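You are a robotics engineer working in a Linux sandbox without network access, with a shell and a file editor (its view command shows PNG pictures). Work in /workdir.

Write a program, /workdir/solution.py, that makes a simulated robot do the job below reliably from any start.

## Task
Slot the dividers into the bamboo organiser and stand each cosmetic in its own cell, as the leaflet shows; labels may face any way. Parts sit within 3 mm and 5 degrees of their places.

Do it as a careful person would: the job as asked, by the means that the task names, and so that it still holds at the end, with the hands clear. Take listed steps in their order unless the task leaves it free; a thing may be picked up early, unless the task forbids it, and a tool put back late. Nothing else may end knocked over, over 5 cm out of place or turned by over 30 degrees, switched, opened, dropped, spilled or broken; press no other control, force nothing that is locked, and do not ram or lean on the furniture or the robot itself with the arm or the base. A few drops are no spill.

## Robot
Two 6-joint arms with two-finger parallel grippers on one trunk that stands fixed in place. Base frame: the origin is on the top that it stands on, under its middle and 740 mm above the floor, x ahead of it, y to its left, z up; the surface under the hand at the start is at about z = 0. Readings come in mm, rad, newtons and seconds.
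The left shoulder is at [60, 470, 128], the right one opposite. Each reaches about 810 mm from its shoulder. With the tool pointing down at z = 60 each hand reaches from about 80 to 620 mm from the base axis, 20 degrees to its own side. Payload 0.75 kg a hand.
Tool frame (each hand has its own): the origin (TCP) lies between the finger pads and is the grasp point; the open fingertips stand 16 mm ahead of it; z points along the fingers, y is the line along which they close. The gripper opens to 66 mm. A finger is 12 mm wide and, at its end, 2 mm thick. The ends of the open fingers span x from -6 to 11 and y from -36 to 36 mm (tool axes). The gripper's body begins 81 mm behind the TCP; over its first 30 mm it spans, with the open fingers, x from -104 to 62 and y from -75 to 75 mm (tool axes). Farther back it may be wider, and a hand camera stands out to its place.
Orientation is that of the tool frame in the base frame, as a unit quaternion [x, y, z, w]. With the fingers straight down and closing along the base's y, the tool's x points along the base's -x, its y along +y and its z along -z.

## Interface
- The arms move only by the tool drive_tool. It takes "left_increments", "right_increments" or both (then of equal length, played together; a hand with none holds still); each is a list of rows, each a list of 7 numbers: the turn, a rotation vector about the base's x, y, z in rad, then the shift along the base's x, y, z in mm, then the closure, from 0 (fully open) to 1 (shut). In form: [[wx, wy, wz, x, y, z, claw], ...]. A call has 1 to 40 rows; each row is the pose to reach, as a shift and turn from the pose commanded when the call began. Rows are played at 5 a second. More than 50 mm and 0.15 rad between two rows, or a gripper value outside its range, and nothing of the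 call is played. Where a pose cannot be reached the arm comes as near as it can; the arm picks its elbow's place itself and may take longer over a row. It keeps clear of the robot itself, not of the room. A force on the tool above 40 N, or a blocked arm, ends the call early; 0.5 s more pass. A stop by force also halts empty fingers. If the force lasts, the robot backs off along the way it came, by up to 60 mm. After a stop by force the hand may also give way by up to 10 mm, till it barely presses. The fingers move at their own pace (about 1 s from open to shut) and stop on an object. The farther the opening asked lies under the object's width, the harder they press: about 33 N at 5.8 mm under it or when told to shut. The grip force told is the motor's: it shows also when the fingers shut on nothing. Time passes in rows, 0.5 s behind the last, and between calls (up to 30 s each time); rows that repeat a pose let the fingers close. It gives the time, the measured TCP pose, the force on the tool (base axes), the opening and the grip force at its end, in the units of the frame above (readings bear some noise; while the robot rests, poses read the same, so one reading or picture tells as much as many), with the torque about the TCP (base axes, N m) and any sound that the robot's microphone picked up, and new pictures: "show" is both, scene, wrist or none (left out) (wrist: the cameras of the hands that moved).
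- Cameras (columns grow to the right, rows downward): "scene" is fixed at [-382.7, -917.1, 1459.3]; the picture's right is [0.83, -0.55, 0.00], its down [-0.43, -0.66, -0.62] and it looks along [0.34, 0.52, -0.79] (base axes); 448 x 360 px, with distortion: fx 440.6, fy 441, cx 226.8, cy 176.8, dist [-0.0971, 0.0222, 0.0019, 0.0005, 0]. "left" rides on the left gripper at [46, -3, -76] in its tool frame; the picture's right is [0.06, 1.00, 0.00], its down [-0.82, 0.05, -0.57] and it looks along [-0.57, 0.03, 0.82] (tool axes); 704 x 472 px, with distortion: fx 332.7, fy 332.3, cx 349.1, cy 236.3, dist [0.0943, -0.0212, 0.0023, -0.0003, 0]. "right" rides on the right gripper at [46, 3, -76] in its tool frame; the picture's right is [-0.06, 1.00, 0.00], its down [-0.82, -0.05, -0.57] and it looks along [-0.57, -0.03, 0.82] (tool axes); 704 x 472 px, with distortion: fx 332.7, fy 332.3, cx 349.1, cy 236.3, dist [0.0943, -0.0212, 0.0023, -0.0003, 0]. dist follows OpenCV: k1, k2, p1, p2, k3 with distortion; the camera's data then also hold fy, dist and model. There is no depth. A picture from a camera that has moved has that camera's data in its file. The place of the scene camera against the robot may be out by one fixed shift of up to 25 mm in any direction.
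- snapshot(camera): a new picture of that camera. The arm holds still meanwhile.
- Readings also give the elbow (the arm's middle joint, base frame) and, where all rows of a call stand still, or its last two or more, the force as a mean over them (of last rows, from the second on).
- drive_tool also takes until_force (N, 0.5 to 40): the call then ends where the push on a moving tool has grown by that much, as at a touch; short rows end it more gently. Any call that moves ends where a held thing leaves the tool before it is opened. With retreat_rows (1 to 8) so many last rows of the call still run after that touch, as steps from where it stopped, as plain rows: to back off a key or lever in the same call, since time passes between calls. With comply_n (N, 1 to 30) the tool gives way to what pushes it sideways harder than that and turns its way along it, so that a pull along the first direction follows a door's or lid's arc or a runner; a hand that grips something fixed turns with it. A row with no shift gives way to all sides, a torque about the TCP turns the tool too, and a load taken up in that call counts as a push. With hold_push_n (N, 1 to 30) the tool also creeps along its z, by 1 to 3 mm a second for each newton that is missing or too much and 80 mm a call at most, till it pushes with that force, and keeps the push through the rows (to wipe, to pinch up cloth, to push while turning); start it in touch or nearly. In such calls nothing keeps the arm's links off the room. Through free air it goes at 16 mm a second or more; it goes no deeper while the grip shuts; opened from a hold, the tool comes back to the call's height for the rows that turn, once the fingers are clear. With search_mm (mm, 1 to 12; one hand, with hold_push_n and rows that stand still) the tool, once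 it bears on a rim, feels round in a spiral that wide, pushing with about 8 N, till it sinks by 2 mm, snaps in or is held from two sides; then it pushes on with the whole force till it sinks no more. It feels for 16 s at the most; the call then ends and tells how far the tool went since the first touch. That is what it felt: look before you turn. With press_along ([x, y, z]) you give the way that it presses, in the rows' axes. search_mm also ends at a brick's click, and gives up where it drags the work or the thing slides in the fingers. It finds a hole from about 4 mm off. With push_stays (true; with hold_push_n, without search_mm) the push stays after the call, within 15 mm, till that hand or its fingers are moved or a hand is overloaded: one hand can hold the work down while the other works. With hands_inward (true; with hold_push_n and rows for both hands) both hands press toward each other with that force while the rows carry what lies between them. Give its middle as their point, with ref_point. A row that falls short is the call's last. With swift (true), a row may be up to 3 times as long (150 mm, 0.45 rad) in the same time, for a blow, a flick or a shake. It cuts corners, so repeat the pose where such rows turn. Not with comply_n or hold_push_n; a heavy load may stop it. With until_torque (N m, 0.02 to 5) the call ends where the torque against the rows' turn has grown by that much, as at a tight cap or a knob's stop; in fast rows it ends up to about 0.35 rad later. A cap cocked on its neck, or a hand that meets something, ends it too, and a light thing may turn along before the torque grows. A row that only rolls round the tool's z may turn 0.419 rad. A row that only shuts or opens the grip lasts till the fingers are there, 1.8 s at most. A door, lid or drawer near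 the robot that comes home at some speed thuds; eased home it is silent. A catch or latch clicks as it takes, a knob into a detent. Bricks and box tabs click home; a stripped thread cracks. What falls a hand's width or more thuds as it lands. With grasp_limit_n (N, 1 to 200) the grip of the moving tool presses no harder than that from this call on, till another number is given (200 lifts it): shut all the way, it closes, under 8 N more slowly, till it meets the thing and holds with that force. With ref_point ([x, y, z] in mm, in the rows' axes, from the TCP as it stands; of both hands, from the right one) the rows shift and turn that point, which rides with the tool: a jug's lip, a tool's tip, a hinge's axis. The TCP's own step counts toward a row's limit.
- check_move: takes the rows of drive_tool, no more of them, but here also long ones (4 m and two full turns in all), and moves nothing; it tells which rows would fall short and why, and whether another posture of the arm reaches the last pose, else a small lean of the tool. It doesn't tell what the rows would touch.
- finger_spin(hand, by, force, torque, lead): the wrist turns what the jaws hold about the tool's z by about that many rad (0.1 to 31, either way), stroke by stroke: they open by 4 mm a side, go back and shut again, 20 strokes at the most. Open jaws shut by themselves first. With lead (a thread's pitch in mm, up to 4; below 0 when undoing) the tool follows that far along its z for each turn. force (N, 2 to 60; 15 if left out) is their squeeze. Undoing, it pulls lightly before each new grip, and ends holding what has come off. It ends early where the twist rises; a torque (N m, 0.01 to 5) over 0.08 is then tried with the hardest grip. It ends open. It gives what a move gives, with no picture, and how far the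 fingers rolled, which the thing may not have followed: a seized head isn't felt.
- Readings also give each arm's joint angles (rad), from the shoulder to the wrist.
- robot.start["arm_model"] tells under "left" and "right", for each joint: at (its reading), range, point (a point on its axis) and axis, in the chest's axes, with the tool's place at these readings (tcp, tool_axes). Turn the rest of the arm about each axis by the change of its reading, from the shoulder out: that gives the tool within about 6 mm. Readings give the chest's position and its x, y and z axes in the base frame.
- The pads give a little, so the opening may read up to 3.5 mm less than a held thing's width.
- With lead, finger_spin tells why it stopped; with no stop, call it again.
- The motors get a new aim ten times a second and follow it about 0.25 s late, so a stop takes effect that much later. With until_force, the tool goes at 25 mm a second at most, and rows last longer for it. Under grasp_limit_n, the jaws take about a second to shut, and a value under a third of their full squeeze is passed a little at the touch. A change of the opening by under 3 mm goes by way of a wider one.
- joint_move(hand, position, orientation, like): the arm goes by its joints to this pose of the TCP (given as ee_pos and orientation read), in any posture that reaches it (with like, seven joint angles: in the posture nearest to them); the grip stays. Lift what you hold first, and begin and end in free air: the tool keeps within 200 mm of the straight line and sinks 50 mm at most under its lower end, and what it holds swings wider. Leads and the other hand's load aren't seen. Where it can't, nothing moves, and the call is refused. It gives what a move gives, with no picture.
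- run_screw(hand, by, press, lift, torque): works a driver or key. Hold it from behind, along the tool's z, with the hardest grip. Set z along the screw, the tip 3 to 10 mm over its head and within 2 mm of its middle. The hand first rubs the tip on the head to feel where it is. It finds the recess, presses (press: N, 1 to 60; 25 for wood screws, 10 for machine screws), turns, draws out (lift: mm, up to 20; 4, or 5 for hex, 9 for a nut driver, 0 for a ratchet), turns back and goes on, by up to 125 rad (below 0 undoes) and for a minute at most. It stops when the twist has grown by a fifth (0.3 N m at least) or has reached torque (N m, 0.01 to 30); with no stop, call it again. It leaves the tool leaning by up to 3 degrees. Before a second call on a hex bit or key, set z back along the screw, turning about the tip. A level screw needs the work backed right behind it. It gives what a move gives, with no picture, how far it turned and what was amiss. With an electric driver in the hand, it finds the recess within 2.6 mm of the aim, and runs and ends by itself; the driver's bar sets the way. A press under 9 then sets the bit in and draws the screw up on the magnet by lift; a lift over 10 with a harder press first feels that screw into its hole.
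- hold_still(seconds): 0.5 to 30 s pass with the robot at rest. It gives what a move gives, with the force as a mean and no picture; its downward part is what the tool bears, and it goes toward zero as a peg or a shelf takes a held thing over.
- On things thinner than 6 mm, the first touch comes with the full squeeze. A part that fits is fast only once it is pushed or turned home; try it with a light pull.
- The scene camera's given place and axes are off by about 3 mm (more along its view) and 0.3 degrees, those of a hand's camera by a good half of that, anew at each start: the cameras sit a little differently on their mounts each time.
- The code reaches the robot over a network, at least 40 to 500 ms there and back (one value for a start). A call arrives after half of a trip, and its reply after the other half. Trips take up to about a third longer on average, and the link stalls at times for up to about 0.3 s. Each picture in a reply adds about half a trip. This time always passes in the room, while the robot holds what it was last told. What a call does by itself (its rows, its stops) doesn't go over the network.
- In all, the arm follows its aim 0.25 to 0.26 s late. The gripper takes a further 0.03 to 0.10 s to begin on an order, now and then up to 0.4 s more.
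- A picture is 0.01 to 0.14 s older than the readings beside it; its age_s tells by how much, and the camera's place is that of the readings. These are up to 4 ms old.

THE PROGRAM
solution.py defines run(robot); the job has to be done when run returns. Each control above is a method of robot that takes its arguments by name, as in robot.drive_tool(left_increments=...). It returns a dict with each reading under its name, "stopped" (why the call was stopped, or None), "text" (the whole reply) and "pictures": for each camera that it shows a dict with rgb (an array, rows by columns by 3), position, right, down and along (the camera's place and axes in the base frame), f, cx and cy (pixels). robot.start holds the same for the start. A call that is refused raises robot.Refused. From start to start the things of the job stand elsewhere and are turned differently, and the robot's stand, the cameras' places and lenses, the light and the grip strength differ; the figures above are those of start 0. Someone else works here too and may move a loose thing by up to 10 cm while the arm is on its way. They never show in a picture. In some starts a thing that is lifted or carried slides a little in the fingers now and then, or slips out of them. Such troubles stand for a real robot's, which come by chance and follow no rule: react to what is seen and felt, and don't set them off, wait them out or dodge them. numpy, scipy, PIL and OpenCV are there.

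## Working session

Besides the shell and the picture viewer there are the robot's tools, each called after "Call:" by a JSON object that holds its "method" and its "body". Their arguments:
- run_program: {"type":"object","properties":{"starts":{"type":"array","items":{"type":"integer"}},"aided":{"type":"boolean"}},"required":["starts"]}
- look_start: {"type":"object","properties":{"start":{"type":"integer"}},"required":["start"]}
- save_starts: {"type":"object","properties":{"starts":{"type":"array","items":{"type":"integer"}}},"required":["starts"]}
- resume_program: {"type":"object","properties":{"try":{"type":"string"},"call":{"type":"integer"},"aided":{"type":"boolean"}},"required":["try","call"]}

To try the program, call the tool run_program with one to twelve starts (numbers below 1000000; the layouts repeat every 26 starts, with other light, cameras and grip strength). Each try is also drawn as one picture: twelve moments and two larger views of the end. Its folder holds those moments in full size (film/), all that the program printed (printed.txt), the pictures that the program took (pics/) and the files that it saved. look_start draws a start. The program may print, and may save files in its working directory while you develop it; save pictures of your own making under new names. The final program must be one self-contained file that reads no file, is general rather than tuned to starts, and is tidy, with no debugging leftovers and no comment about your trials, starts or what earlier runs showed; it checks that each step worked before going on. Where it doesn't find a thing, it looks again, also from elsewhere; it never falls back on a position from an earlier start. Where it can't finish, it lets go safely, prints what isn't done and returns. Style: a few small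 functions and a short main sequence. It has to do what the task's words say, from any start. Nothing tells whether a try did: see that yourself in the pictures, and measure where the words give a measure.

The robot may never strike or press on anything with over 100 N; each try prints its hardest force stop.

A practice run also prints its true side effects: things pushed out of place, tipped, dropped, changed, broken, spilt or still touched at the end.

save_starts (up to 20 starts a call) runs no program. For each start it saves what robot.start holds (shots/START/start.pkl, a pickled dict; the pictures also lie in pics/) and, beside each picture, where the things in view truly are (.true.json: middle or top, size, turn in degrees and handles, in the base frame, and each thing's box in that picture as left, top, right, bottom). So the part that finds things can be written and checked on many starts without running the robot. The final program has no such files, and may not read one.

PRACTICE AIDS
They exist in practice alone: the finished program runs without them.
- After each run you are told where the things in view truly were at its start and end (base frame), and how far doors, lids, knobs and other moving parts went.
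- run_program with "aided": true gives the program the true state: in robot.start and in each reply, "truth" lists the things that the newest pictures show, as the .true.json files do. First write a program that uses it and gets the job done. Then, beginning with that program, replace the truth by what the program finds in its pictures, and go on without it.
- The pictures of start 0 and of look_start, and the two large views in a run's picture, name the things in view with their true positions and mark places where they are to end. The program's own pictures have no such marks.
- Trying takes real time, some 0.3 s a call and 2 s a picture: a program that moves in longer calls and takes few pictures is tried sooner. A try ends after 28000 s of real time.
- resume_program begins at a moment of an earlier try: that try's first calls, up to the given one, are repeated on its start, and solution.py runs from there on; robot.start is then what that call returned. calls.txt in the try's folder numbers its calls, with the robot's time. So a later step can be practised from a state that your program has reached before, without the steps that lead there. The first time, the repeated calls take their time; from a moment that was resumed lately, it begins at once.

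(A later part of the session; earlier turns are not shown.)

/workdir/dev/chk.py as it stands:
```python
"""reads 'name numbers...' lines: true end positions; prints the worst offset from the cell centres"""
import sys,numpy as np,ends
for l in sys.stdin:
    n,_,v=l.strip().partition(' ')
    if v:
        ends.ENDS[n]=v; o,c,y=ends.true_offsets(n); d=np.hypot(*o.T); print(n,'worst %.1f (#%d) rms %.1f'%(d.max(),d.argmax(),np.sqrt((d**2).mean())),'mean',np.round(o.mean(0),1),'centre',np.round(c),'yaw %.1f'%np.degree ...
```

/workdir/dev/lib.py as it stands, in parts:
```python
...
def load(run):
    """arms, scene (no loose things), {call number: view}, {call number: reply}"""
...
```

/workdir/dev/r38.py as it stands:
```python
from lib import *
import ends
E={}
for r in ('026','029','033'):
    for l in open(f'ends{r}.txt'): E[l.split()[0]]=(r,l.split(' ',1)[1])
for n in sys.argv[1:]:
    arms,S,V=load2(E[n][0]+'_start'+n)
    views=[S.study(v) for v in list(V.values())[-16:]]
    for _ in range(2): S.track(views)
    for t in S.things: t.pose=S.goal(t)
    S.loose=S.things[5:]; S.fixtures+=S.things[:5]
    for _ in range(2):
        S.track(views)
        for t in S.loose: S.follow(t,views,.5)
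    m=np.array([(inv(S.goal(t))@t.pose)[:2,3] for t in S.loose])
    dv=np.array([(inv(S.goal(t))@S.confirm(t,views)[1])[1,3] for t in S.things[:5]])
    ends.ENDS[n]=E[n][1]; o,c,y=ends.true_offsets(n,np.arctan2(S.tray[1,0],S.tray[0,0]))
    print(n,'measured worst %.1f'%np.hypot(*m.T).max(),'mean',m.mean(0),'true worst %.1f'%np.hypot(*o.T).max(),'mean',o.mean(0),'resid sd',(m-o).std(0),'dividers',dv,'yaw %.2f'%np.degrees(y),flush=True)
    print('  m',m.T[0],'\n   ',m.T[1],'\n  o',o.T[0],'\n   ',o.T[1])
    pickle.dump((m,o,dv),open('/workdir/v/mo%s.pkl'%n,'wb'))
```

Call:
{"method": "run_program", "body": {"starts": [245,246,247,248,249,250]}}

```text
start 245: the program ran to its end; ended at 1393 s after 625 calls; force stops 0; side effects: none; picture: runs/036_start245/film.png
truly, at the start (base frame, mm): long divider middle [253.0, 263.0, 26.0], turned -90.0 degrees; long divider middle [307.0, 263.0, 26.0], turned -90.0 degrees; short divider middle [361.0, 263.0, 26.0], turned -90.0 degrees; short divider middle [415.0, 263.0, 26.0], turned -90.0 degrees; short divider middle [469.0, 263.0, 26.0], turned -90.0 degrees; primer bottle middle [480.0, -4.0, 58.0], turned 54.0 degrees; face mist middle [476.0, -239.0, 62.0], turned 60.0 degrees; lip gloss middle [397.0, -297.0, 57.0], turned -90.0 degrees; kabuki brush middle [311.0, -380.0, 46.0], turned 91.0 degrees; red lipstick middle [352.0, -285.0, 46.0], turned -104.0 degrees; pink lipstick middle [468.0, -317.0, 46.0], turned 159.0 degrees; orange lipstick middle [529.0, -237.0, 38.0], turned -15.0 degrees; blush stick middle [222.0, 45.0, 43.0], turned 46.0 degrees; blue nail varnish middle [408.0, -115.0, 45.0], turned 14.0 degrees; green nail varnish middle [238.0, -36.0, 45.0], turned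 -153.0 degrees; yellow nail varnish middle [380.0, -386.0, 14.0], turned -11.0 degrees
truly, at the end (base frame, mm): long divider middle [365.0, 22.0, 34.0], turned -90.0 degrees; long divider middle [321.0, 23.0, 34.0], turned -90.0 degrees; short divider middle [344.0, 66.0, 34.0], turned 180.0 degrees; short divider middle [342.0, 22.0, 34.0], turned 180.0 degrees; short divider middle [343.0, -22.0, 34.0], turned 0.0 degrees; primer bottle middle [386.0, 89.0, 66.0], turned 53.0 degrees; face mist middle [388.0, 44.0, 70.0], turned 74.0 degrees; lip gloss middle [387.0, 1.0, 65.0], turned 135.0 degrees; kabuki brush middle [386.0, -43.0, 62.0], turned 75.0 degrees; red lipstick middle [343.0, 88.0, 54.0], turned 59.0 degrees; pink lipstick middle [343.0, 45.0, 54.0], turned -36.0 degrees; orange lipstick middle [343.0, 1.0, 54.0], turned -16.0 degrees; blush stick middle [342.0, -44.0, 51.0], turned 31.0 degrees; blue nail varnish middle [299.0, 87.0, 53.0], turned 14.0 degrees; green nail varnish middle [299.0, 44.0, 53.0], turned -64.0 degrees; yellow nail varnish middle [299.0, 1.0, 53.0], turned 39.0 degrees
Trouble: the short divider is not where it was
Done.

start 246: the program ran to its end; ended at 1133 s after 527 calls; force stops 0; side effects: none; picture: runs/036_start246/film.png
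truly, at the start (base frame, mm): long divider middle [203.0, 263.0, 26.0], turned -90.0 degrees; long divider middle [257.0, 263.0, 26.0], turned -90.0 degrees; short divider middle [311.0, 263.0, 26.0], turned -90.0 degrees; short divider middle [365.0, 263.0, 26.0], turned -90.0 degrees; short divider middle [419.0, 263.0, 26.0], turned -90.0 degrees; primer bottle middle [115.0, -321.0, 50.0], turned -157.0 degrees; face mist middle [127.0, 70.0, 54.0], turned -127.0 degrees; lip gloss middle [347.0, -297.0, 57.0], turned -90.0 degrees; kabuki brush middle [412.0, 150.0, 54.0], turned -179.0 degrees; red lipstick middle [417.0, -38.0, 46.0], turned 123.0 degrees; pink lipstick middle [575.0, -248.0, 38.0], turned 127.0 degrees; orange lipstick middle [394.0, -237.0, 46.0], turned -145.0 degrees; blush stick middle [438.0, -292.0, 43.0], turned -32.0 degrees; blue nail varnish middle [314.0, -158.0, 45.0], turned -45.0 degrees; green nail varnish middle [183.0, -218.0, 45.0], turned -40.0 degrees; yellow nail varnish middle [272.0, -287.0, 45.0], turned -105.0 degrees
truly, at the end (base frame, mm): long divider middle [314.0, 21.0, 34.0], turned -90.0 degrees; long divider middle [270.0, 21.0, 34.0], turned -90.0 degrees; short divider middle [292.0, 20.0, 34.0], turned 0.0 degrees; short divider middle [292.0, 64.0, 34.0], turned 180.0 degrees; short divider middle [291.0, -24.0, 34.0], turned 0.0 degrees; primer bottle middle [336.0, 88.0, 66.0], turned 23.0 degrees; face mist middle [336.0, 44.0, 70.0], turned -158.0 degrees; lip gloss middle [336.0, 0.0, 65.0], turned -75.0 degrees; kabuki brush middle [337.0, -44.0, 62.0], turned -44.0 degrees; red lipstick middle [292.0, 87.0, 54.0], turned 153.0 degrees; pink lipstick middle [291.0, 43.0, 54.0], turned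 126.0 degrees; orange lipstick middle [293.0, -1.0, 54.0], turned 35.0 degrees; blush stick middle [293.0, -43.0, 51.0], turned -164.0 degrees; blue nail varnish middle [247.0, 87.0, 53.0], turned 135.0 degrees; green nail varnish middle [247.0, 43.0, 53.0], turned -39.0 degrees; yellow nail varnish middle [248.0, 0.0, 53.0], turned 74.0 degrees
Done.

start 247: the program ran to its end; ended at 1236 s after 571 calls; force stops 0; side effects: none; picture: runs/036_start247/film.png
truly, at the start (base frame, mm): long divider middle [253.0, 263.0, 26.0], turned -90.0 degrees; long divider middle [307.0, 263.0, 26.0], turned -90.0 degrees; short divider middle [361.0, 263.0, 26.0], turned -90.0 degrees; short divider middle [415.0, 263.0, 26.0], turned -90.0 degrees; short divider middle [469.0, 263.0, 26.0], turned -90.0 degrees; primer bottle middle [273.0, -210.0, 58.0], turned -71.0 degrees; face mist middle [500.0, -117.0, 62.0], turned 174.0 degrees; lip gloss middle [397.0, -297.0, 57.0], turned -90.0 degrees; kabuki brush middle [116.0, -286.0, 46.0], turned -140.0 degrees; red lipstick middle [250.0, -401.0, 38.0], turned -63.0 degrees; pink lipstick middle [180.0, -20.0, 38.0], turned -156.0 degrees; orange lipstick middle [405.0, -142.0, 46.0], turned -11.0 degrees; blush stick middle [398.0, -202.0, 43.0], turned -40.0 degrees; blue nail varnish middle [312.0, -118.0, 45.0], turned -80.0 degrees; green nail varnish middle [177.0, -131.0, 37.0], turned 154.0 degrees; yellow nail varnish middle [295.0, -299.0, 45.0], turned 103.0 degrees
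truly, at the end (base frame, mm): long divider middle [366.0, 20.0, 34.0], turned -90.0 degrees; long divider middle [322.0, 20.0, 34.0], turned -90.0 degrees; short divider middle [344.0, 64.0, 34.0], turned 179.0 degrees; short divider middle [344.0, 20.0, 34.0], turned -1.0 degrees; short divider middle [343.0, -23.0, 34.0], turned -1.0 degrees; primer bottle middle [387.0, 87.0, 66.0], turned -40.0 degrees; face mist middle [387.0, 43.0, 70.0], turned -169.0 degrees; lip gloss middle [388.0, -2.0, 65.0], turned -75.0 degrees; kabuki brush middle [387.0, -44.0, 62.0], turned -111.0 degrees; red lipstick middle [343.0, 86.0, 54.0], turned 88.0 degrees; pink lipstick middle [344.0, 43.0, 54.0], turned -158.0 degrees; orange lipstick middle [343.0, -2.0, 54.0], turned -25.0 degrees; blush stick middle [343.0, -46.0, 51.0], turned -39.0 degrees; blue nail varnish middle [299.0, 86.0, 53.0], turned -66.0 degrees; green nail varnish middle [300.0, 43.0, 53.0], turned 155.0 degrees; yellow nail varnish middle [300.0, 0.0, 53.0], turned -91.0 degrees
Done.

start 248: the program ran to its end; ended at 1327 s after 596 calls; force stops 0; side effects: none; picture: runs/036_start248/film.png
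truly, at the start (base frame, mm): long divider middle [253.0, 313.0, 26.0], turned -90.0 degrees; long divider middle [307.0, 313.0, 26.0], turned -90.0 degrees; short divider middle [361.0, 313.0, 26.0], turned -90.0 degrees; short divider middle [415.0, 313.0, 26.0], turned -90.0 degrees; short divider middle [469.0, 313.0, 26.0], turned -90.0 degrees; primer bottle middle [104.0, -206.0, 50.0], turned 119.0 degrees; face mist middle [166.0, -4.0, 15.0], turned -90.0 degrees; lip gloss middle [397.0, -247.0, 57.0], turned -90.0 degrees; kabuki brush middle [203.0, 64.0, 46.0], turned -66.0 degrees; red lipstick middle [89.0, -58.0, 38.0], turned 66.0 degrees; pink lipstick middle [120.0, 26.0, 38.0], turned 173.0 degrees; orange lipstick middle [238.0, -269.0, 46.0], turned -58.0 degrees; blush stick middle [401.0, -90.0, 43.0], turned 75.0 degrees; blue nail varnish middle [342.0, -320.0, 37.0], turned -90.0 degrees; green nail varnish middle [124.0, 175.0, 37.0], turned 96.0 degrees; bamboo organiser middle [345.0, 68.0, 28.0], turned -90.0 degrees
truly, at the end (base frame, mm): long divider middle [360.0, 73.0, 34.0], turned 90.0 degrees; long divider middle [316.0, 73.0, 34.0], turned -90.0 degrees; short divider middle [339.0, 73.0, 34.0], turned 179.0 degrees; short divider middle [338.0, 117.0, 34.0], turned 180.0 degrees; short divider middle [338.0, 29.0, 34.0], turned -1.0 degrees; primer bottle middle [382.0, 139.0, 66.0], turned -136.0 degrees; face mist middle [382.0, 95.0, 70.0], turned 71.0 degrees; lip gloss middle [381.0, 51.0, 65.0], turned -75.0 degrees; kabuki brush middle [382.0, 8.0, 62.0], turned 68.0 degrees; red lipstick middle [337.0, 139.0, 54.0], turned -144.0 degrees; pink lipstick middle [338.0, 95.0, 54.0], turned 84.0 degrees; orange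 lipstick middle [338.0, 52.0, 54.0], turned -57.0 degrees; blush stick middle [338.0, 7.0, 51.0], turned 74.0 degrees; blue nail varnish middle [295.0, 140.0, 53.0], turned 49.0 degrees; green nail varnish middle [293.0, 96.0, 53.0], turned -175.0 degrees; yellow nail varnish middle [293.0, 52.0, 53.0], turned 161.0 degrees
Trouble: the face mist is not where it was
Trouble: the right arm stopped short (stopped in row 10 (right hand): the held thing left the tool; the commanded pose is now the measured one)
Done.

start 249: the program ran to its end; ended at 1403 s after 627 calls; force stops 0; side effects: none; picture: runs/036_start249/film.png
truly, at the start (base frame, mm): long divider middle [253.0, 263.0, 26.0], turned -90.0 degrees; long divider middle [307.0, 263.0, 26.0], turned -90.0 degrees; short divider middle [361.0, 263.0, 26.0], turned -90.0 degrees; short divider middle [415.0, 263.0, 26.0], turned -90.0 degrees; short divider middle [469.0, 263.0, 26.0], turned -90.0 degrees; primer bottle middle [386.0, -219.0, 58.0], turned -46.0 degrees; face mist middle [488.0, -94.0, 62.0], turned -140.0 degrees; lip gloss middle [397.0, -297.0, 57.0], turned -90.0 degrees; kabuki brush middle [489.0, 162.0, 54.0], turned 157.0 degrees; red lipstick middle [121.0, -271.0, 38.0], turned 111.0 degrees; pink lipstick middle [174.0, 77.0, 11.0], turned 90.0 degrees; orange lipstick middle [173.0, 138.0, 11.0], turned -92.0 degrees; blush stick middle [276.0, -387.0, 14.0], turned 179.0 degrees; blue nail varnish middle [571.0, -283.0, 37.0], turned -141.0 degrees; green nail varnish middle [227.0, -20.0, 45.0], turned -101.0 degrees; yellow nail varnish middle [492.0, -326.0, 45.0], turned 20.0 degrees
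truly, at the end (base frame, mm): long divider middle [364.0, 22.0, 34.0], turned 90.0 degrees; long divider middle [320.0, 22.0, 34.0], turned 90.0 degrees; short divider middle [341.0, 65.0, 34.0], turned 180.0 degrees; short divider middle [341.0, 21.0, 34.0], turned 0.0 degrees; short divider middle [341.0, -23.0, 34.0], turned 0.0 degrees; primer bottle middle [387.0, 87.0, 66.0], turned -47.0 degrees; face mist middle [386.0, 43.0, 70.0], turned -125.0 degrees; lip gloss middle [386.0, -1.0, 65.0], turned -75.0 degrees; kabuki brush middle [385.0, -44.0, 62.0], turned -157.0 degrees; red lipstick middle [343.0, 88.0, 54.0], turned -86.0 degrees; pink lipstick middle [342.0, 44.0, 54.0], turned -28.0 degrees; orange lipstick middle [342.0, 0.0, 54.0], turned 164.0 degrees; blush stick middle [340.0, -45.0, 51.0], turned 93.0 degrees; blue nail varnish middle [298.0, 88.0, 53.0], turned -142.0 degrees; green nail varnish middle [299.0, 43.0, 53.0], turned -12.0 degrees; yellow nail varnish middle [299.0, 0.0, 53.0], turned -176.0 degrees
Done.

start 250: the program ran to its end; ended at 1187 s after 516 calls; force stops 0; side effects: none; picture: runs/036_start250/film.png
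truly, at the start (base frame, mm): long divider middle [203.0, 313.0, 26.0], turned -90.0 degrees; long divider middle [257.0, 313.0, 26.0], turned -90.0 degrees; short divider middle [311.0, 313.0, 26.0], turned -90.0 degrees; short divider middle [365.0, 313.0, 26.0], turned -90.0 degrees; short divider middle [419.0, 313.0, 26.0], turned -90.0 degrees; primer bottle middle [259.0, -182.0, 58.0], turned 3.0 degrees; face mist middle [422.0, -321.0, 54.0], turned 73.0 degrees; lip gloss middle [347.0, -247.0, 57.0], turned -90.0 degrees; kabuki brush middle [119.0, -161.0, 46.0], turned -67.0 degrees; red lipstick middle [399.0, 144.0, 46.0], turned -41.0 degrees; pink lipstick middle [62.0, -197.0, 38.0], turned -100.0 degrees; orange lipstick middle [380.0, -57.0, 46.0], turned 95.0 degrees; blush stick middle [499.0, -239.0, 35.0], turned -49.0 degrees; blue nail varnish middle [427.0, -128.0, 45.0], turned -172.0 degrees; green nail varnish middle [424.0, -37.0, 45.0], turned 100.0 degrees; yellow nail varnish middle [280.0, -105.0, 45.0], turned 87.0 degrees
truly, at the end (base frame, mm): long divider middle [314.0, 72.0, 34.0], turned -91.0 degrees; long divider middle [270.0, 72.0, 34.0], turned 89.0 degrees; short divider middle [293.0, 116.0, 34.0], turned 179.0 degrees; short divider middle [292.0, 28.0, 34.0], turned -1.0 degrees; short divider middle [292.0, 72.0, 34.0], turned -1.0 degrees; primer bottle middle [336.0, 137.0, 66.0], turned 47.0 degrees; face mist middle [336.0, 94.0, 70.0], turned -122.0 degrees; lip gloss middle [336.0, 50.0, 65.0], turned -76.0 degrees; kabuki brush middle [335.0, 5.0, 62.0], turned 157.0 degrees; red lipstick middle [292.0, 138.0, 54.0], turned 154.0 degrees; pink lipstick middle [291.0, 94.0, 54.0], turned -101.0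 degrees; orange lipstick middle [291.0, 51.0, 54.0], turned 109.0 degrees; blush stick middle [290.0, 7.0, 51.0], turned -4.0 degrees; blue nail varnish middle [248.0, 140.0, 53.0], turned -142.0 degrees; green nail varnish middle [248.0, 95.0, 53.0], turned 129.0 degrees; yellow nail varnish middle [247.0, 50.0, 53.0], turned -94.0 degrees
Done.
```

```bash
cd /workdir/dev; cat > ends036.txt <<E
245 365 22 321 23 344 66 342 22 343 -22 386 89 388 44 387 1 386 -43 343 88 343 45 343 1 342 -44 299 87 299 44 299 1
246 314 21 270 21 292 20 292 64 291 -24 336 88 336 44 336 0 337 -44 292 87 291 43 293 -1 293 -43 247 87 247 43 248 0
247 366 20 322 20 344 64 344 20 343 -23 387 87 387 43 388 -2 387 -44 343 86 344 43 343 -2 343 -46 299 86 300 43 300 0
248 360 73 316 73 339 73 338 117 338 29 382 139 382 95 381 51 382 8 337 139 338 95 338 52 338 7 295 140 293 96 293 52
249 364 22 320 22 341 65 341 21 341 -23 387 87 386 43 386 -1 385 -44 343 88 342 44 342 0 340 -45 298 88 299 43 299 0
250 314 72 270 72 293 116 292 28 292 72 336 137 336 94 336 50 335 5 292 138 291 94 291 51 290 7 248 140 248 95 247 50
E
python chk.py < ends036.txt; cat ../runs/036_start248/printed.txt; ls ../runs/036_start248
```

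```text
245 worst 2.4 (#0) rms 1.3 mean [-0.3  0.3] centre [343.  22.] yaw -0.8
246 worst 3.2 (#7) rms 1.9 mean [0.1 1.3] centre [292.  20.] yaw -0.5
247 worst 2.2 (#3) rms 1.3 mean [-0.5  0.6] centre [344.  20.] yaw -0.5
248 worst 1.6 (#9) rms 1.0 mean [-0.5  0.5] centre [338.  73.] yaw 0.0
249 worst 1.7 (#10) rms 1.2 mean [0.7 0.1] centre [341.  21.] yaw 0.0
250 worst 1.9 (#7) rms 1.2 mean [-0.8  0.3] centre [292.  72.] yaw -0.5
Trouble: the face mist is not where it was
Trouble: the right arm stopped short (stopped in row 10 (right hand): the held thing left the tool; the commanded pose is now the measured one)
Done.
calls.txt
film
film.png
pics
printed.txt
solution.py
```

View /workdir/runs/036_start248/film.png

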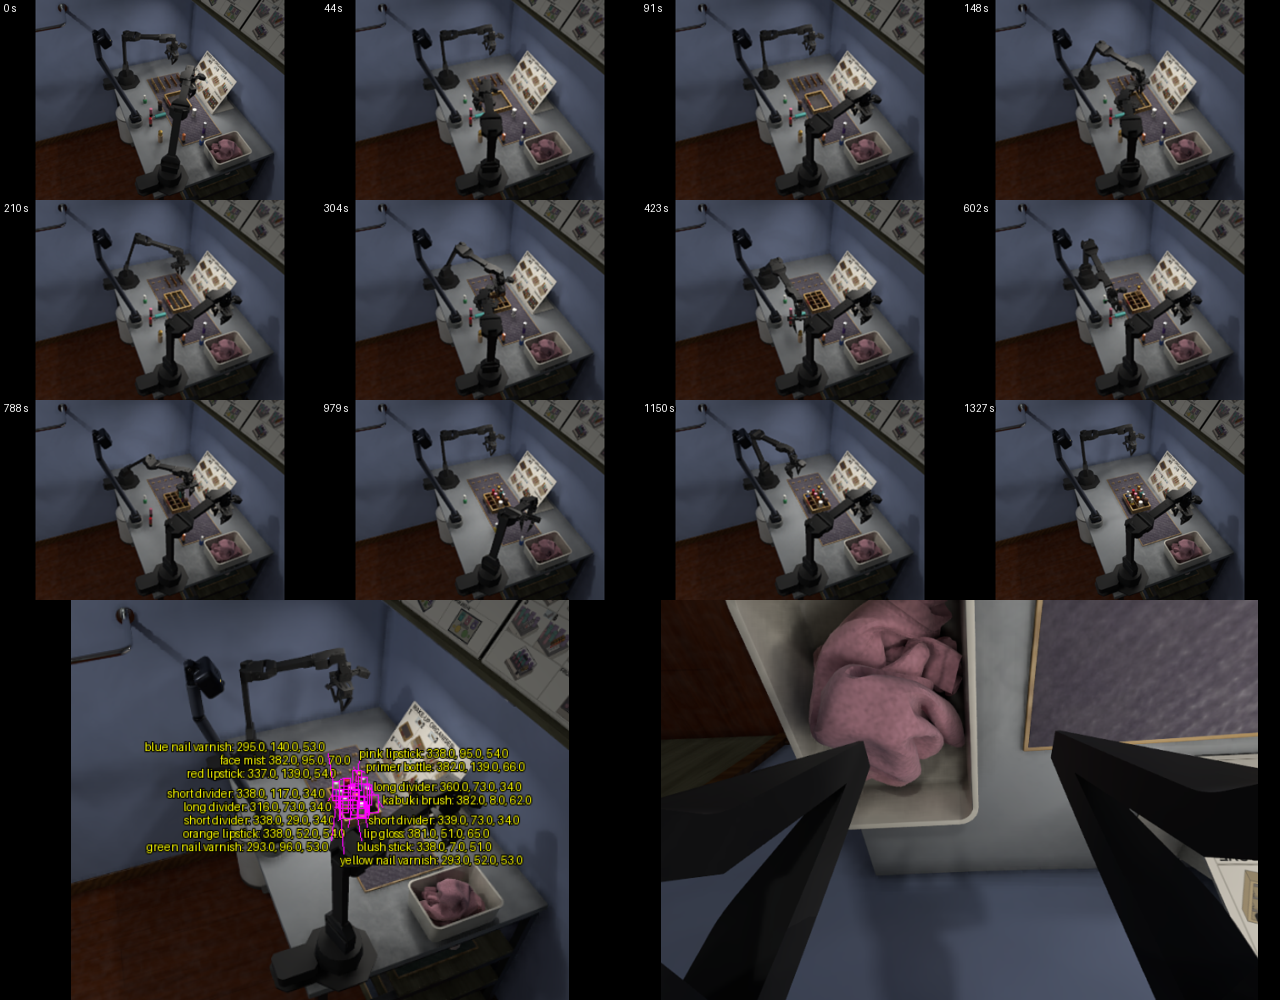

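Call:
{"method": "save_starts", "body": {"starts": [245,246,247,248,249,250]}}

```text
shots/245: start.pkl, pics/000_scene.true.json, pics/000_right.true.json, pics/000_left.true.json
shots/246: start.pkl, pics/000_scene.true.json, pics/000_right.true.json, pics/000_left.true.json
shots/247: start.pkl, pics/000_scene.true.json, pics/000_right.true.json, pics/000_left.true.json
shots/248: start.pkl, pics/000_scene.true.json, pics/000_right.true.json, pics/000_left.true.json
shots/249: start.pkl, pics/000_scene.true.json, pics/000_right.true.json, pics/000_left.true.json
shots/250: start.pkl, pics/000_scene.true.json, pics/000_right.true.json, pics/000_left.true.json
```

```bash
cd /workdir/dev; export OMP_NUM_THREADS=1 OPENBLAS_NUM_THREADS=1; sed -i "s/('026','029','033')/('026','029','033','036')/" r38.py; cat ends.py | tail -30; grep -n "def load2" -A25 lib.py
```

```text
"""True end positions as reported: five dividers, eleven cosmetics."""
import numpy as np
ENDS={
'017_start5':"318 -30 274 -30 295 -74 296 -30 296 14 340 34 339 -7 339 -51 340 -96 295 35 295 -9 296 -51 295 -96 253 37 251 -10 251 -52",
'017_start17':"367 18 323 18 346 -26 346 18 346 62 390 85 389 41 390 -4 390 -46 346 87 345 40 345 -3 346 -47 301 85 301 42 302 -4",
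'017_start2':"366 18 323 18 345 -26 345 18 345 62 387 86 387 40 390 -3 388 -47 344 86 346 42 344 -3 345 -47 301 85 301 40 300 -3",
'017_start14':"365 72 321 73 343 29 343 72 344 116 387 139 386 95 387 51 389 8 342 139 340 95 342 50 343 7 298 139 297 95 300 51",
'017_start3':"366 70 322 70 344 25 343 70 344 114 388 135 388 90 388 49 387 4 345 135 344 93 343 49 341 3 300 137 298 92 299 48",
}
def true_offsets(run,yaw=None):
    a=np.array(ENDS[run].split(),float).reshape(-1,2); d,c=a[:5],a[5:]
    centre=d.mean(0)
    if yaw is None:
        nom=np.round((d-centre)/22)*22; e=d-centre-nom
        yaw=(nom[:,0]*e[:,1]-nom[:,1]*e[:,0]).sum()/(nom**2).sum()
    R=np.array([[np.cos(yaw),-np.sin(yaw)],[np.sin(yaw),np.cos(yaw)]])
    cells=np.array([(44*(1-k//4),44*(1.5-k%4)) for k in range(11)])
    return (c-centre)@R-cells,centre,yaw
86:def load2(run,gaps={}):
87-    """as load, from a run's pics folder; views keyed by picture number"""
88-    F=Fake(shot(int(run.split('start')[1]))); arms=[Arm(F,s) for s in('left','right')]; V={}
89-    for f in sorted(glob.glob(f'/workdir/runs/{run}/pics/*.json'),key=lambda f:int(f.split('/')[-1].split('_')[0])):
90-        n,side=f.split('/')[-1][:-5].split('_')
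91-        if int(n)==0: continue
92-        p=json.load(open(f)); p['rgb']=cv2.imread(f[:-5]+'.png')[:,:,::-1]; A=arms[side=='right']
93-        A.q=A.joints_for(camera_pose(p)@inv(A.mount)); A.gap=gaps.get(int(n),66); V[int(n)]=View(A,p)
94-    first=list(V.values())[:16]; f=f'/workdir/runs/{run}/calib.pkl'; g=globals(); real=g['calibrate']
95-    if not os.path.exists(f): pickle.dump((*real(arms,first),[a.error for a in arms]),open(f,'wb'))
96-    tray,board,E=pickle.load(open(f,'rb'))
97-    for a,e in zip(arms,E): a.error=e
98-    for v in V.values(): v.align()
99-    g['calibrate']=lambda a,v:(tray,board); S=Scene(arms,first); g['calibrate']=real; S.first=first
100-    return arms,S,V
```

```bash
cd /workdir/dev; export OMP_NUM_THREADS=1 OPENBLAS_NUM_THREADS=1; (nohup python r38.py 245 246 247 248 249 250 > /workdir/v/r38_036.txt 2>&1 &) ; cd ..; grep -l organiser shots/24[5-9]/pics/*.true.json shots/250/pics/*.true.json; python - <<E
import json,glob
for f in sorted(glob.glob('/workdir/shots/24[5-9]/pics/*.true.json')+glob.glob('/workdir/shots/250/pics/*.true.json')):
    d=json.load(open(f))
    L=d if isinstance(d,list) else d.get('things',d)
    for t in L:
        if 'organiser' in str(t): print(f,t)
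E
```

```text
shots/248/pics/000_left.true.json
shots/248/pics/000_right.true.json
shots/248/pics/000_scene.true.json
/workdir/shots/248/pics/000_left.true.json {'name': 'bamboo organiser', 'centre': [345.0, 68.0, 28.0], 'size': [188.0, 144.0, 40.0], 'yaw': -90.0, 'tilt': 0, 'foot_top_z': [8.0, 48.0], 'box': [-25, -14, 108, 108]}
/workdir/shots/248/pics/000_right.true.json {'name': 'bamboo organiser', 'centre': [345.0, 68.0, 28.0], 'size': [188.0, 144.0, 40.0], 'yaw': -90.0, 'tilt': 0, 'foot_top_z': [8.0, 48.0], 'box': [407, -13, 722, 181]}
/workdir/shots/248/pics/000_scene.true.json {'name': 'bamboo organiser', 'centre': [345.0, 68.0, 28.0], 'size': [188.0, 144.0, 40.0], 'yaw': -90.0, 'tilt': 0, 'foot_top_z': [8.0, 48.0], 'box': [231, 162, 282, 198]}
```

Call:
{"method": "run_program", "body": {"starts": [251,252,253,254,255,256]}}

```text
start 251: the program ran to its end; ended at 1314 s after 569 calls; force stops 0; side effects: none; picture: runs/038_start251/film.png
truly, at the start (base frame, mm): long divider middle [253.0, 263.0, 26.0], turned -90.0 degrees; long divider middle [307.0, 263.0, 26.0], turned -90.0 degrees; short divider middle [361.0, 263.0, 26.0], turned -90.0 degrees; short divider middle [415.0, 263.0, 26.0], turned -90.0 degrees; short divider middle [469.0, 263.0, 26.0], turned -90.0 degrees; primer bottle middle [491.0, -29.0, 58.0], turned -105.0 degrees; face mist middle [456.0, 55.0, 62.0], turned -4.0 degrees; lip gloss middle [397.0, -297.0, 57.0], turned -90.0 degrees; kabuki brush middle [265.0, -122.0, 54.0], turned -70.0 degrees; red lipstick middle [178.0, 104.0, 38.0], turned -74.0 degrees; pink lipstick middle [141.0, -106.0, 38.0], turned 21.0 degrees; orange lipstick middle [436.0, -267.0, 46.0], turned 160.0 degrees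; blush stick middle [283.0, -197.0, 43.0], turned 88.0 degrees; blue nail varnish middle [359.0, -389.0, 31.0], turned 18.0 degrees; green nail varnish middle [176.0, -333.0, 37.0], turned 157.0 degrees; yellow nail varnish middle [412.0, -390.0, 34.0], turned -12.0 degrees
truly, at the end (base frame, mm): long divider middle [364.0, 22.0, 34.0], turned 89.0 degrees; long divider middle [321.0, 22.0, 34.0], turned 90.0 degrees; short divider middle [343.0, 65.0, 34.0], turned 180.0 degrees; short divider middle [342.0, 21.0, 34.0], turned 0.0 degrees; short divider middle [342.0, -23.0, 34.0], turned -1.0 degrees; primer bottle middle [387.0, 87.0, 66.0], turned -91.0 degrees; face mist middle [387.0, 42.0, 70.0], turned -34.0 degrees; lip gloss middle [386.0, 0.0, 65.0], turned -76.0 degrees; kabuki brush middle [385.0, -44.0, 62.0], turned -41.0 degrees; red lipstick middle [342.0, 88.0, 54.0], turned 135.0 degrees; pink lipstick middle [343.0, 43.0, 54.0], turned 5.0 degrees; orange lipstick middle [342.0, -1.0, 54.0], turned 160.0 degrees; blush stick middle [342.0, -45.0, 51.0], turned -107.0 degrees; blue nail varnish middle [300.0, 88.0, 53.0], turned 68.0 degrees; green nail varnish middle [298.0, 44.0, 53.0], turned -23.0 degrees; yellow nail varnish middle [299.0, 0.0, 53.0], turned 103.0 degrees
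Done.

start 252: the program ran to its end; ended at 1250 s after 562 calls; force stops 0; side effects: none; picture: runs/038_start252/film.png
truly, at the start (base frame, mm): long divider middle [253.0, 213.0, 26.0], turned -90.0 degrees; long divider middle [307.0, 213.0, 26.0], turned -90.0 degrees; short divider middle [361.0, 213.0, 26.0], turned -90.0 degrees; short divider middle [415.0, 213.0, 26.0], turned -90.0 degrees; short divider middle [469.0, 213.0, 26.0], turned -90.0 degrees; primer bottle middle [246.0, -279.0, 58.0], turned 0.0 degrees; face mist middle [150.0, -32.0, 54.0], turned -128.0 degrees; lip gloss middle [397.0, -347.0, 57.0], turned -90.0 degrees; kabuki brush middle [258.0, -193.0, 54.0], turned 153.0 degrees; red lipstick middle [146.0, -253.0, 38.0], turned 80.0 degrees; pink lipstick middle [527.0, -344.0, 38.0], turned -112.0 degrees; orange lipstick middle [360.0, -222.0, 46.0], turned -105.0 degrees; blush stick middle [406.0, -249.0, 43.0], turned -13.0 degrees; blue nail varnish middle [343.0, -362.0, 45.0], turned 136.0 degrees; green nail varnish middle [446.0, -191.0, 45.0], turned -29.0 degrees; yellow nail varnish middle [241.0, -419.0, 37.0], turned -45.0 degrees
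truly, at the end (base frame, mm): long divider middle [319.0, -29.0, 34.0], turned -91.0 degrees; long divider middle [363.0, -29.0, 34.0], turned -90.0 degrees; short divider middle [342.0, 15.0, 34.0], turned -1.0 degrees; short divider middle [341.0, -30.0, 34.0], turned -1.0 degrees; short divider middle [341.0, -74.0, 34.0], turned -1.0 degrees; primer bottle middle [386.0, 36.0, 66.0], turned 15.0 degrees; face mist middle [386.0, -8.0, 70.0], turned 67.0 degrees; lip gloss middle [385.0, -51.0, 65.0], turned 134.0 degrees; kabuki brush middle [384.0, -96.0, 62.0], turned -178.0 degrees; red lipstick middle [342.0, 36.0, 54.0], turned -131.0 degrees; pink lipstick middle [341.0, -6.0, 54.0], turned -112.0 degrees; orange lipstick middle [342.0, -52.0, 54.0], turned -75.0 degrees; blush stick middle [341.0, -96.0, 51.0], turned 151.0 degrees; blue nail varnish middle [297.0, 36.0, 53.0], turned 125.0 degrees; green nail varnish middle [298.0, -8.0, 53.0], turned 150.0 degrees; yellow nail varnish middle [297.0, -52.0, 53.0], turned 135.0 degrees
Done.

start 253: the program ran to its end; ended at 1361 s after 601 calls; force stops 0; side effects: none; picture: runs/038_start253/film.png
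truly, at the start (base frame, mm): long divider middle [253.0, 313.0, 26.0], turned -90.0 degrees; long divider middle [307.0, 313.0, 26.0], turned -90.0 degrees; short divider middle [361.0, 313.0, 26.0], turned -90.0 degrees; short divider middle [415.0, 313.0, 26.0], turned -90.0 degrees; short divider middle [469.0, 313.0, 26.0], turned -90.0 degrees; primer bottle middle [250.0, -364.0, 16.0], turned -1.0 degrees; face mist middle [202.0, 33.0, 54.0], turned 102.0 degrees; lip gloss middle [397.0, -247.0, 57.0], turned -90.0 degrees; kabuki brush middle [121.0, 71.0, 46.0], turned 146.0 degrees; red lipstick middle [364.0, -187.0, 46.0], turned -112.0 degrees; pink lipstick middle [454.0, -204.0, 46.0], turned -105.0 degrees; orange lipstick middle [164.0, 201.0, 38.0], turned -33.0 degrees; blush stick middle [163.0, -24.0, 35.0], turned 52.0 degrees; blue nail varnish middle [484.0, -53.0, 45.0], turned 118.0 degrees; green nail varnish middle [232.0, -126.0, 45.0], turned -38.0 degrees; yellow nail varnish middle [473.0, 37.0, 45.0], turned 104.0 degrees
truly, at the end (base frame, mm): long divider middle [362.0, 70.0, 34.0], turned 90.0 degrees; long divider middle [318.0, 70.0, 34.0], turned -90.0 degrees; short divider middle [339.0, 113.0, 34.0], turned 180.0 degrees; short divider middle [340.0, 25.0, 34.0], turned 180.0 degrees; short divider middle [339.0, 69.0, 34.0], turned 179.0 degrees; primer bottle middle [383.0, 137.0, 66.0], turned -51.0 degrees; face mist middle [385.0, 92.0, 70.0], turned -91.0 degrees; lip gloss middle [384.0, 49.0, 65.0], turned -75.0 degrees; kabuki brush middle [384.0, 4.0, 62.0], turned -96.0 degrees; red lipstick middle [340.0, 136.0, 54.0], turned -85.0 degrees; pink lipstick middle [340.0, 92.0, 54.0], turned -58.0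 degrees; orange lipstick middle [339.0, 47.0, 54.0], turned 55.0 degrees; blush stick middle [340.0, 4.0, 51.0], turned -111.0 degrees; blue nail varnish middle [296.0, 136.0, 53.0], turned 88.0 degrees; green nail varnish middle [296.0, 91.0, 53.0], turned -39.0 degrees; yellow nail varnish middle [295.0, 49.0, 53.0], turned -136.0 degrees
Trouble: the right arm stopped short (stopped in row 14 (right hand): the held thing left the tool; the commanded pose is now the measured one)
Done.

start 254: the program ran to its end; ended at 1300 s after 594 calls; force stops 0; side effects: none; picture: runs/038_start254/film.png
truly, at the start (base frame, mm): long divider middle [253.0, 313.0, 26.0], turned -90.0 degrees; long divider middle [307.0, 313.0, 26.0], turned -90.0 degrees; short divider middle [361.0, 313.0, 26.0], turned -90.0 degrees; short divider middle [415.0, 313.0, 26.0], turned -90.0 degrees; short divider middle [469.0, 313.0, 26.0], turned -90.0 degrees; primer bottle middle [159.0, -12.0, 50.0], turned -8.0 degrees; face mist middle [503.0, -255.0, 62.0], turned -112.0 degrees; lip gloss middle [397.0, -247.0, 57.0], turned -90.0 degrees; kabuki brush middle [414.0, -62.0, 54.0], turned -151.0 degrees; red lipstick middle [468.0, -55.0, 46.0], turned 12.0 degrees; pink lipstick middle [92.0, 121.0, 11.0], turned -84.0 degrees; orange lipstick middle [567.0, -200.0, 38.0], turned 50.0 degrees; blush stick middle [173.0, -300.0, 35.0], turned -30.0 degrees; green nail varnish middle [158.0, 149.0, 14.0], turned -101.0 degrees; yellow nail varnish middle [396.0, -189.0, 45.0], turned 158.0 degrees; bamboo organiser middle [345.0, 68.0, 28.0], turned -90.0 degrees
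truly, at the end (base frame, mm): long divider middle [366.0, 73.0, 34.0], turned -90.0 degrees; long divider middle [322.0, 72.0, 34.0], turned 90.0 degrees; short divider middle [343.0, 73.0, 34.0], turned 0.0 degrees; short divider middle [343.0, 29.0, 34.0], turned 0.0 degrees; short divider middle [343.0, 116.0, 34.0], turned -180.0 degrees; primer bottle middle [387.0, 139.0, 66.0], turned 172.0 degrees; face mist middle [388.0, 95.0, 70.0], turned -97.0 degrees; lip gloss middle [387.0, 51.0, 65.0], turned -75.0 degrees; kabuki brush middle [389.0, 8.0, 62.0], turned -150.0 degrees; red lipstick middle [343.0, 140.0, 54.0], turned 71.0 degrees; pink lipstick middle [343.0, 94.0, 54.0], turned 133.0 degrees; orange lipstick middle [343.0, 51.0, 54.0], turned 19.0 degrees; blush stick middle [344.0, 8.0, 51.0], turned -16.0 degrees; blue nail varnish middle [299.0, 139.0, 53.0], turned 20.0 degrees; green nail varnish middle [300.0, 95.0, 53.0], turned 144.0 degrees; yellow nail varnish middle [300.0, 51.0, 53.0], turned -20.0 degrees
Done.

start 255: the program ran to its end; ended at 1240 s after 574 calls; force stops 0; side effects: none; picture: runs/038_start255/film.png
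truly, at the start (base frame, mm): long divider middle [203.0, 313.0, 26.0], turned -90.0 degrees; long divider middle [257.0, 313.0, 26.0], turned -90.0 degrees; short divider middle [311.0, 313.0, 26.0], turned -90.0 degrees; short divider middle [365.0, 313.0, 26.0], turned -90.0 degrees; short divider middle [419.0, 313.0, 26.0], turned -90.0 degrees; face mist middle [448.0, 16.0, 62.0], turned 113.0 degrees; lip gloss middle [347.0, -247.0, 57.0], turned -90.0 degrees; kabuki brush middle [399.0, -241.0, 54.0], turned 14.0 degrees; red lipstick middle [269.0, -236.0, 46.0], turned -177.0 degrees; pink lipstick middle [264.0, -125.0, 46.0], turned -72.0 degrees; orange lipstick middle [400.0, 177.0, 46.0], turned 166.0 degrees; blush stick middle [122.0, -146.0, 14.0], turned -93.0 degrees; blue nail varnish middle [316.0, -162.0, 45.0], turned 37.0 degrees; green nail varnish middle [116.0, 159.0, 37.0], turned -6.0 degrees; yellow nail varnish middle [64.0, -260.0, 37.0], turned 43.0 degrees; bamboo organiser middle [295.0, 68.0, 28.0], turned -90.0 degrees
truly, at the end (base frame, mm): long divider middle [272.0, 72.0, 34.0], turned 89.0 degrees; long divider middle [316.0, 72.0, 34.0], turned -91.0 degrees; short divider middle [296.0, 115.0, 34.0], turned 179.0 degrees; short divider middle [293.0, 29.0, 34.0], turned 179.0 degrees; short divider middle [294.0, 73.0, 34.0], turned -1.0 degrees; primer bottle middle [340.0, 138.0, 66.0], turned -159.0 degrees; face mist middle [339.0, 93.0, 70.0], turned 81.0 degrees; lip gloss middle [337.0, 51.0, 65.0], turned -76.0 degrees; kabuki brush middle [337.0, 5.0, 62.0], turned -122.0 degrees; red lipstick middle [297.0, 139.0, 54.0], turned -147.0 degrees; pink lipstick middle [294.0, 95.0, 54.0], turned 107.0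 degrees; orange lipstick middle [294.0, 51.0, 54.0], turned 59.0 degrees; blush stick middle [293.0, 7.0, 51.0], turned 94.0 degrees; blue nail varnish middle [251.0, 140.0, 53.0], turned 66.0 degrees; green nail varnish middle [250.0, 95.0, 53.0], turned 87.0 degrees; yellow nail varnish middle [251.0, 53.0, 53.0], turned 40.0 degrees
Done.

start 256: the program ran to its end; ended at 1065 s after 487 calls; force stops 0; side effects: none; picture: runs/038_start256/film.png
truly, at the start (base frame, mm): long divider middle [253.0, 313.0, 26.0], turned -90.0 degrees; long divider middle [307.0, 313.0, 26.0], turned -90.0 degrees; short divider middle [361.0, 313.0, 26.0], turned -90.0 degrees; short divider middle [415.0, 313.0, 26.0], turned -90.0 degrees; short divider middle [469.0, 313.0, 26.0], turned -90.0 degrees; primer bottle middle [527.0, -264.0, 50.0], turned 116.0 degrees; face mist middle [489.0, 46.0, 62.0], turned 39.0 degrees; lip gloss middle [397.0, -247.0, 57.0], turned -90.0 degrees; kabuki brush middle [287.0, -336.0, 46.0], turned 83.0 degrees; red lipstick middle [447.0, -4.0, 46.0], turned 18.0 degrees; pink lipstick middle [234.0, 75.0, 46.0], turned -143.0 degrees; orange lipstick middle [153.0, 105.0, 38.0], turned -179.0 degrees; blush stick middle [172.0, -345.0, 35.0], turned 83.0 degrees; blue nail varnish middle [338.0, -63.0, 45.0], turned -166.0 degrees; green nail varnish middle [71.0, -218.0, 37.0], turned 137.0 degrees; yellow nail varnish middle [327.0, -181.0, 45.0], turned 73.0 degrees
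truly, at the end (base frame, mm): long divider middle [365.0, 69.0, 34.0], turned 90.0 degrees; long divider middle [321.0, 70.0, 34.0], turned 90.0 degrees; short divider middle [343.0, 113.0, 34.0], turned 180.0 degrees; short divider middle [343.0, 26.0, 34.0], turned -1.0 degrees; short divider middle [342.0, 70.0, 34.0], turned 180.0 degrees; primer bottle middle [387.0, 136.0, 66.0], turned -154.0 degrees; face mist middle [387.0, 91.0, 70.0], turned 8.0 degrees; lip gloss middle [387.0, 49.0, 65.0], turned -76.0 degrees; kabuki brush middle [387.0, 3.0, 62.0], turned 127.0 degrees; red lipstick middle [344.0, 136.0, 54.0], turned 2.0 degrees; pink lipstick middle [343.0, 91.0, 54.0], turned -69.0 degrees; orange lipstick middle [343.0, 47.0, 54.0], turned -90.0 degrees; blush stick middle [342.0, 4.0, 51.0], turned -112.0 degrees; blue nail varnish middle [300.0, 136.0, 53.0], turned -152.0 degrees; green nail varnish middle [300.0, 91.0, 53.0], turned 136.0 degrees; yellow nail varnish middle [299.0, 49.0, 53.0], turned -108.0 degrees
Done.
```

```bash
cd /workdir/dev; cat > ends038.txt <<E
251 364 22 321 22 343 65 342 21 342 -23 387 87 387 42 386 0 385 -44 342 88 343 43 342 -1 342 -45 300 88 298 44 299 0
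252 319 -29 363 -29 342 15 341 -30 341 -74 386 36 386 -8 385 -51 384 -96 342 36 341 -6 342 -52 341 -96 297 36 298 -8 297 -52
253 362 70 318 70 339 113 340 25 339 69 383 137 385 92 384 49 384 4 340 136 340 92 339 47 340 4 296 136 296 91 295 49
254 366 73 322 72 343 73 343 29 343 116 387 139 388 95 387 51 389 8 343 140 343 94 343 51 344 8 299 139 300 95 300 51
255 272 72 316 72 296 115 293 29 294 73 340 138 339 93 337 51 337 5 297 139 294 95 294 51 293 7 251 140 250 95 251 53
256 365 69 321 70 343 113 343 26 342 70 387 136 387 91 387 49 387 3 344 136 343 91 343 47 342 4 300 136 300 91 299 49
E
python chk.py < ends038.txt; grep measured /workdir/v/r38_036.txt; cat /workdir/v/r38_036.txt | head -40
```

```text
251 worst 1.3 (#3) rms 0.9 mean [-0.   0.1] centre [342.  21.] yaw -0.5
252 worst 1.5 (#5) rms 0.9 mean [ 0.1 -0.3] centre [341. -29.] yaw -0.5
253 worst 2.2 (#10) rms 1.2 mean [0.3 0.7] centre [340.  69.] yaw 0.5
254 worst 1.8 (#3) rms 1.0 mean [0.2 0.6] centre [343.  73.] yaw 0.3
255 worst 2.1 (#10) rms 1.3 mean [0.1 0.7] centre [294.  72.] yaw -1.6
256 worst 1.6 (#2) rms 1.0 mean [0.4 0.1] centre [343.  70.] yaw -0.3
245 measured worst 1.4 mean [0.12 0.08] true worst 1.9 mean [-0.23  0.28] resid sd [0.42 0.34] dividers [-0.03 -0.1  -0.27 -0.54 -0.59] yaw -0.45
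246 measured worst 1.6 mean [0.32 0.1 ] true worst 2.9 mean [0.2  1.24] resid sd [0.38 0.28] dividers [-0.16 -0.16 -1.14 -1.04 -1.06] yaw -0.00
247 measured worst 1.5 mean [-0.08 -0.03] true worst 2.0 mean [-0.4   0.51] resid sd [0.3  0.43] dividers [ 0.01  0.19 -0.27 -0.57 -1.7 ] yaw 0.30
248 measured worst 1.0 mean [-0.31  0.09] true worst 1.6 mean [-0.46  0.45] resid sd [0.44 0.47] dividers [ 0.03  0.01 -0.22 -0.51 -0.4 ] yaw 0.09
249 measured worst 1.4 mean [0.5  0.19] true worst 1.9 mean [0.61 0.2 ] resid sd [0.32 0.36] dividers [ 0.01  0.13  0.03  0.68 -0.27] yaw -0.71
250 measured worst 1.6 mean [-0.81 -0.05] true worst 1.8 mean [-0.83  0.31] resid sd [0.32 0.21] dividers [ 0.01  0.03 -0.52 -0.56 -0.52] yaw -0.74
245 measured worst 1.4 mean [0.12 0.08] true worst 1.9 mean [-0.23  0.28] resid sd [0.42 0.34] dividers [-0.03 -0.1  -0.27 -0.54 -0.59] yaw -0.45
  m [-0.75  0.75 -0.24 -0.31  0.38  0.09  0.28 -0.29  0.44  0.6   0.33] 
    [ 0.68 -0.13  0.13  0.92 -0.28  0.33  0.83 -0.2  -1.31 -0.4   0.28] 
  o [-1.52  0.83  0.16 -0.49 -0.51 -0.18  0.17 -0.48 -0.51 -0.17  0.17] 
    [ 1.13  0.15  1.15  1.14 -0.2   0.8   0.8  -0.21 -1.55 -0.55  0.46]
246 measured worst 1.6 mean [0.32 0.1 ] true worst 2.9 mean [0.2  1.24] resid sd [0.38 0.28] dividers [-0.16 -0.16 -1.14 -1.04 -1.06] yaw -0.00
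  m [ 0.75  0.48  0.54  0.92  0.66 -1.03  1.23  0.73 -0.35 -0.22 -0.15] 
    [ 0.42  0.02  0.19  0.8  -0.4  -0.11 -0.28  1.38 -0.73 -0.31  0.12] 
  o [ 0.2  0.2  0.2  1.2  0.2 -0.8  1.2  1.2 -0.8 -0.8  0.2] 
    [1.6 1.6 1.6 1.6 0.6 0.6 0.6 2.6 0.6 0.6 1.6]
247 measured worst 1.5 mean [-0.08 -0.03] true worst 2.0 mean [-0.4   0.51] resid sd [0.3  0.43] dividers [ 0.01  0.19 -0.27 -0.57 -1.7 ] yaw 0.30
  m [-0.3  -0.44  0.55 -0.86 -0.24  0.53 -0.26 -0.13 -0.39  0.12  0.55] 
    [ 0.49  0.82 -1.34  0.93 -0.3   0.47 -0.96 -0.55 -0.66 -0.24  1.05] 
  o [-0.46 -0.68  0.08 -1.13 -0.46  0.32 -0.91 -1.14 -0.46  0.32  0.1 ] 
    [ 0.58  0.58 -0.43  1.58 -0.2   0.8  -0.2  -0.19  0.03  1.03  2.03]
248 measured worst 1.0 mean [-0.31  0.09] true worst 1.6 mean [-0.46  0.45] resid sd [0.44 0.47] dividers [ 0.03  0.01 -0.22 -0.51 -0.4 ] yaw 0.09
  m [-0.18 -0.12 -0.86 -0.15 -1.04 -0.39  0.01  0.87  0.21 -1.   -0.73] 
    [-0.03 -0.4  -0.54  1.02  0.06  0.2   0.44  0.07 -0.09  0.02  0.27] 
  o [-0.1  -0.17 -1.23 -0.3  -1.1  -0.17 -0.23 -0.3   0.9  -1.17 -1.23] 
    [-0.07 -0.07 -0.06  0.93  0.    0.    1.    0.    1.06  1.07  1.07]
249 measured worst 1.4 mean [0.5  0.19] true worst 1.9 mean [0.61 0.2 ] resid sd [0.32 0.36] dividers [ 0.01  0.13  0.03  0.68 -0.27] yaw -0.71
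  m [ 0.91  0.65  1.03 -0.19  1.1  -0.    0.57 -0.75 -0.24  1.13  1.25] 
    [ 0.1  -0.17 -0.61  1.22  0.86  0.86  0.31 -0.17  0.48 -0.53 -0.22] 
  o [ 0.79  0.33  0.87  0.4   0.78  0.32  0.86 -0.58 -0.22  1.34  1.87] 
    [ 0.16  0.15  0.15  1.14  0.61  0.61  0.61 -0.41  0.06 -0.93  0.08]
250 measured worst 1.6 mean [-0.81 -0.05] true worst 1.8 mean [-0.83  0.31] resid sd [0.32 0.21] dividers [ 0.01  0.03 -0.52 -0.56 -0.52] yaw -0.74
  m [-1.06 -0.96 -0.04  0.29 -1.46 -1.02 -0.78 -1.58 -0.8  -0.53 -0.93] 
    [-0.56  0.19  0.27 -0.58 -0.22 -0.15  0.58  0.47  0.71 -0.33 -0.99] 
  o [-1.04 -0.49  0.08 -0.34 -1.05 -1.48 -0.93 -1.36 -1.07 -0.49 -0.91] 
    [-0.44  0.56  0.57 -0.44 -0.01 -0.02  0.99  0.98  1.42  0.43 -0.58]
```

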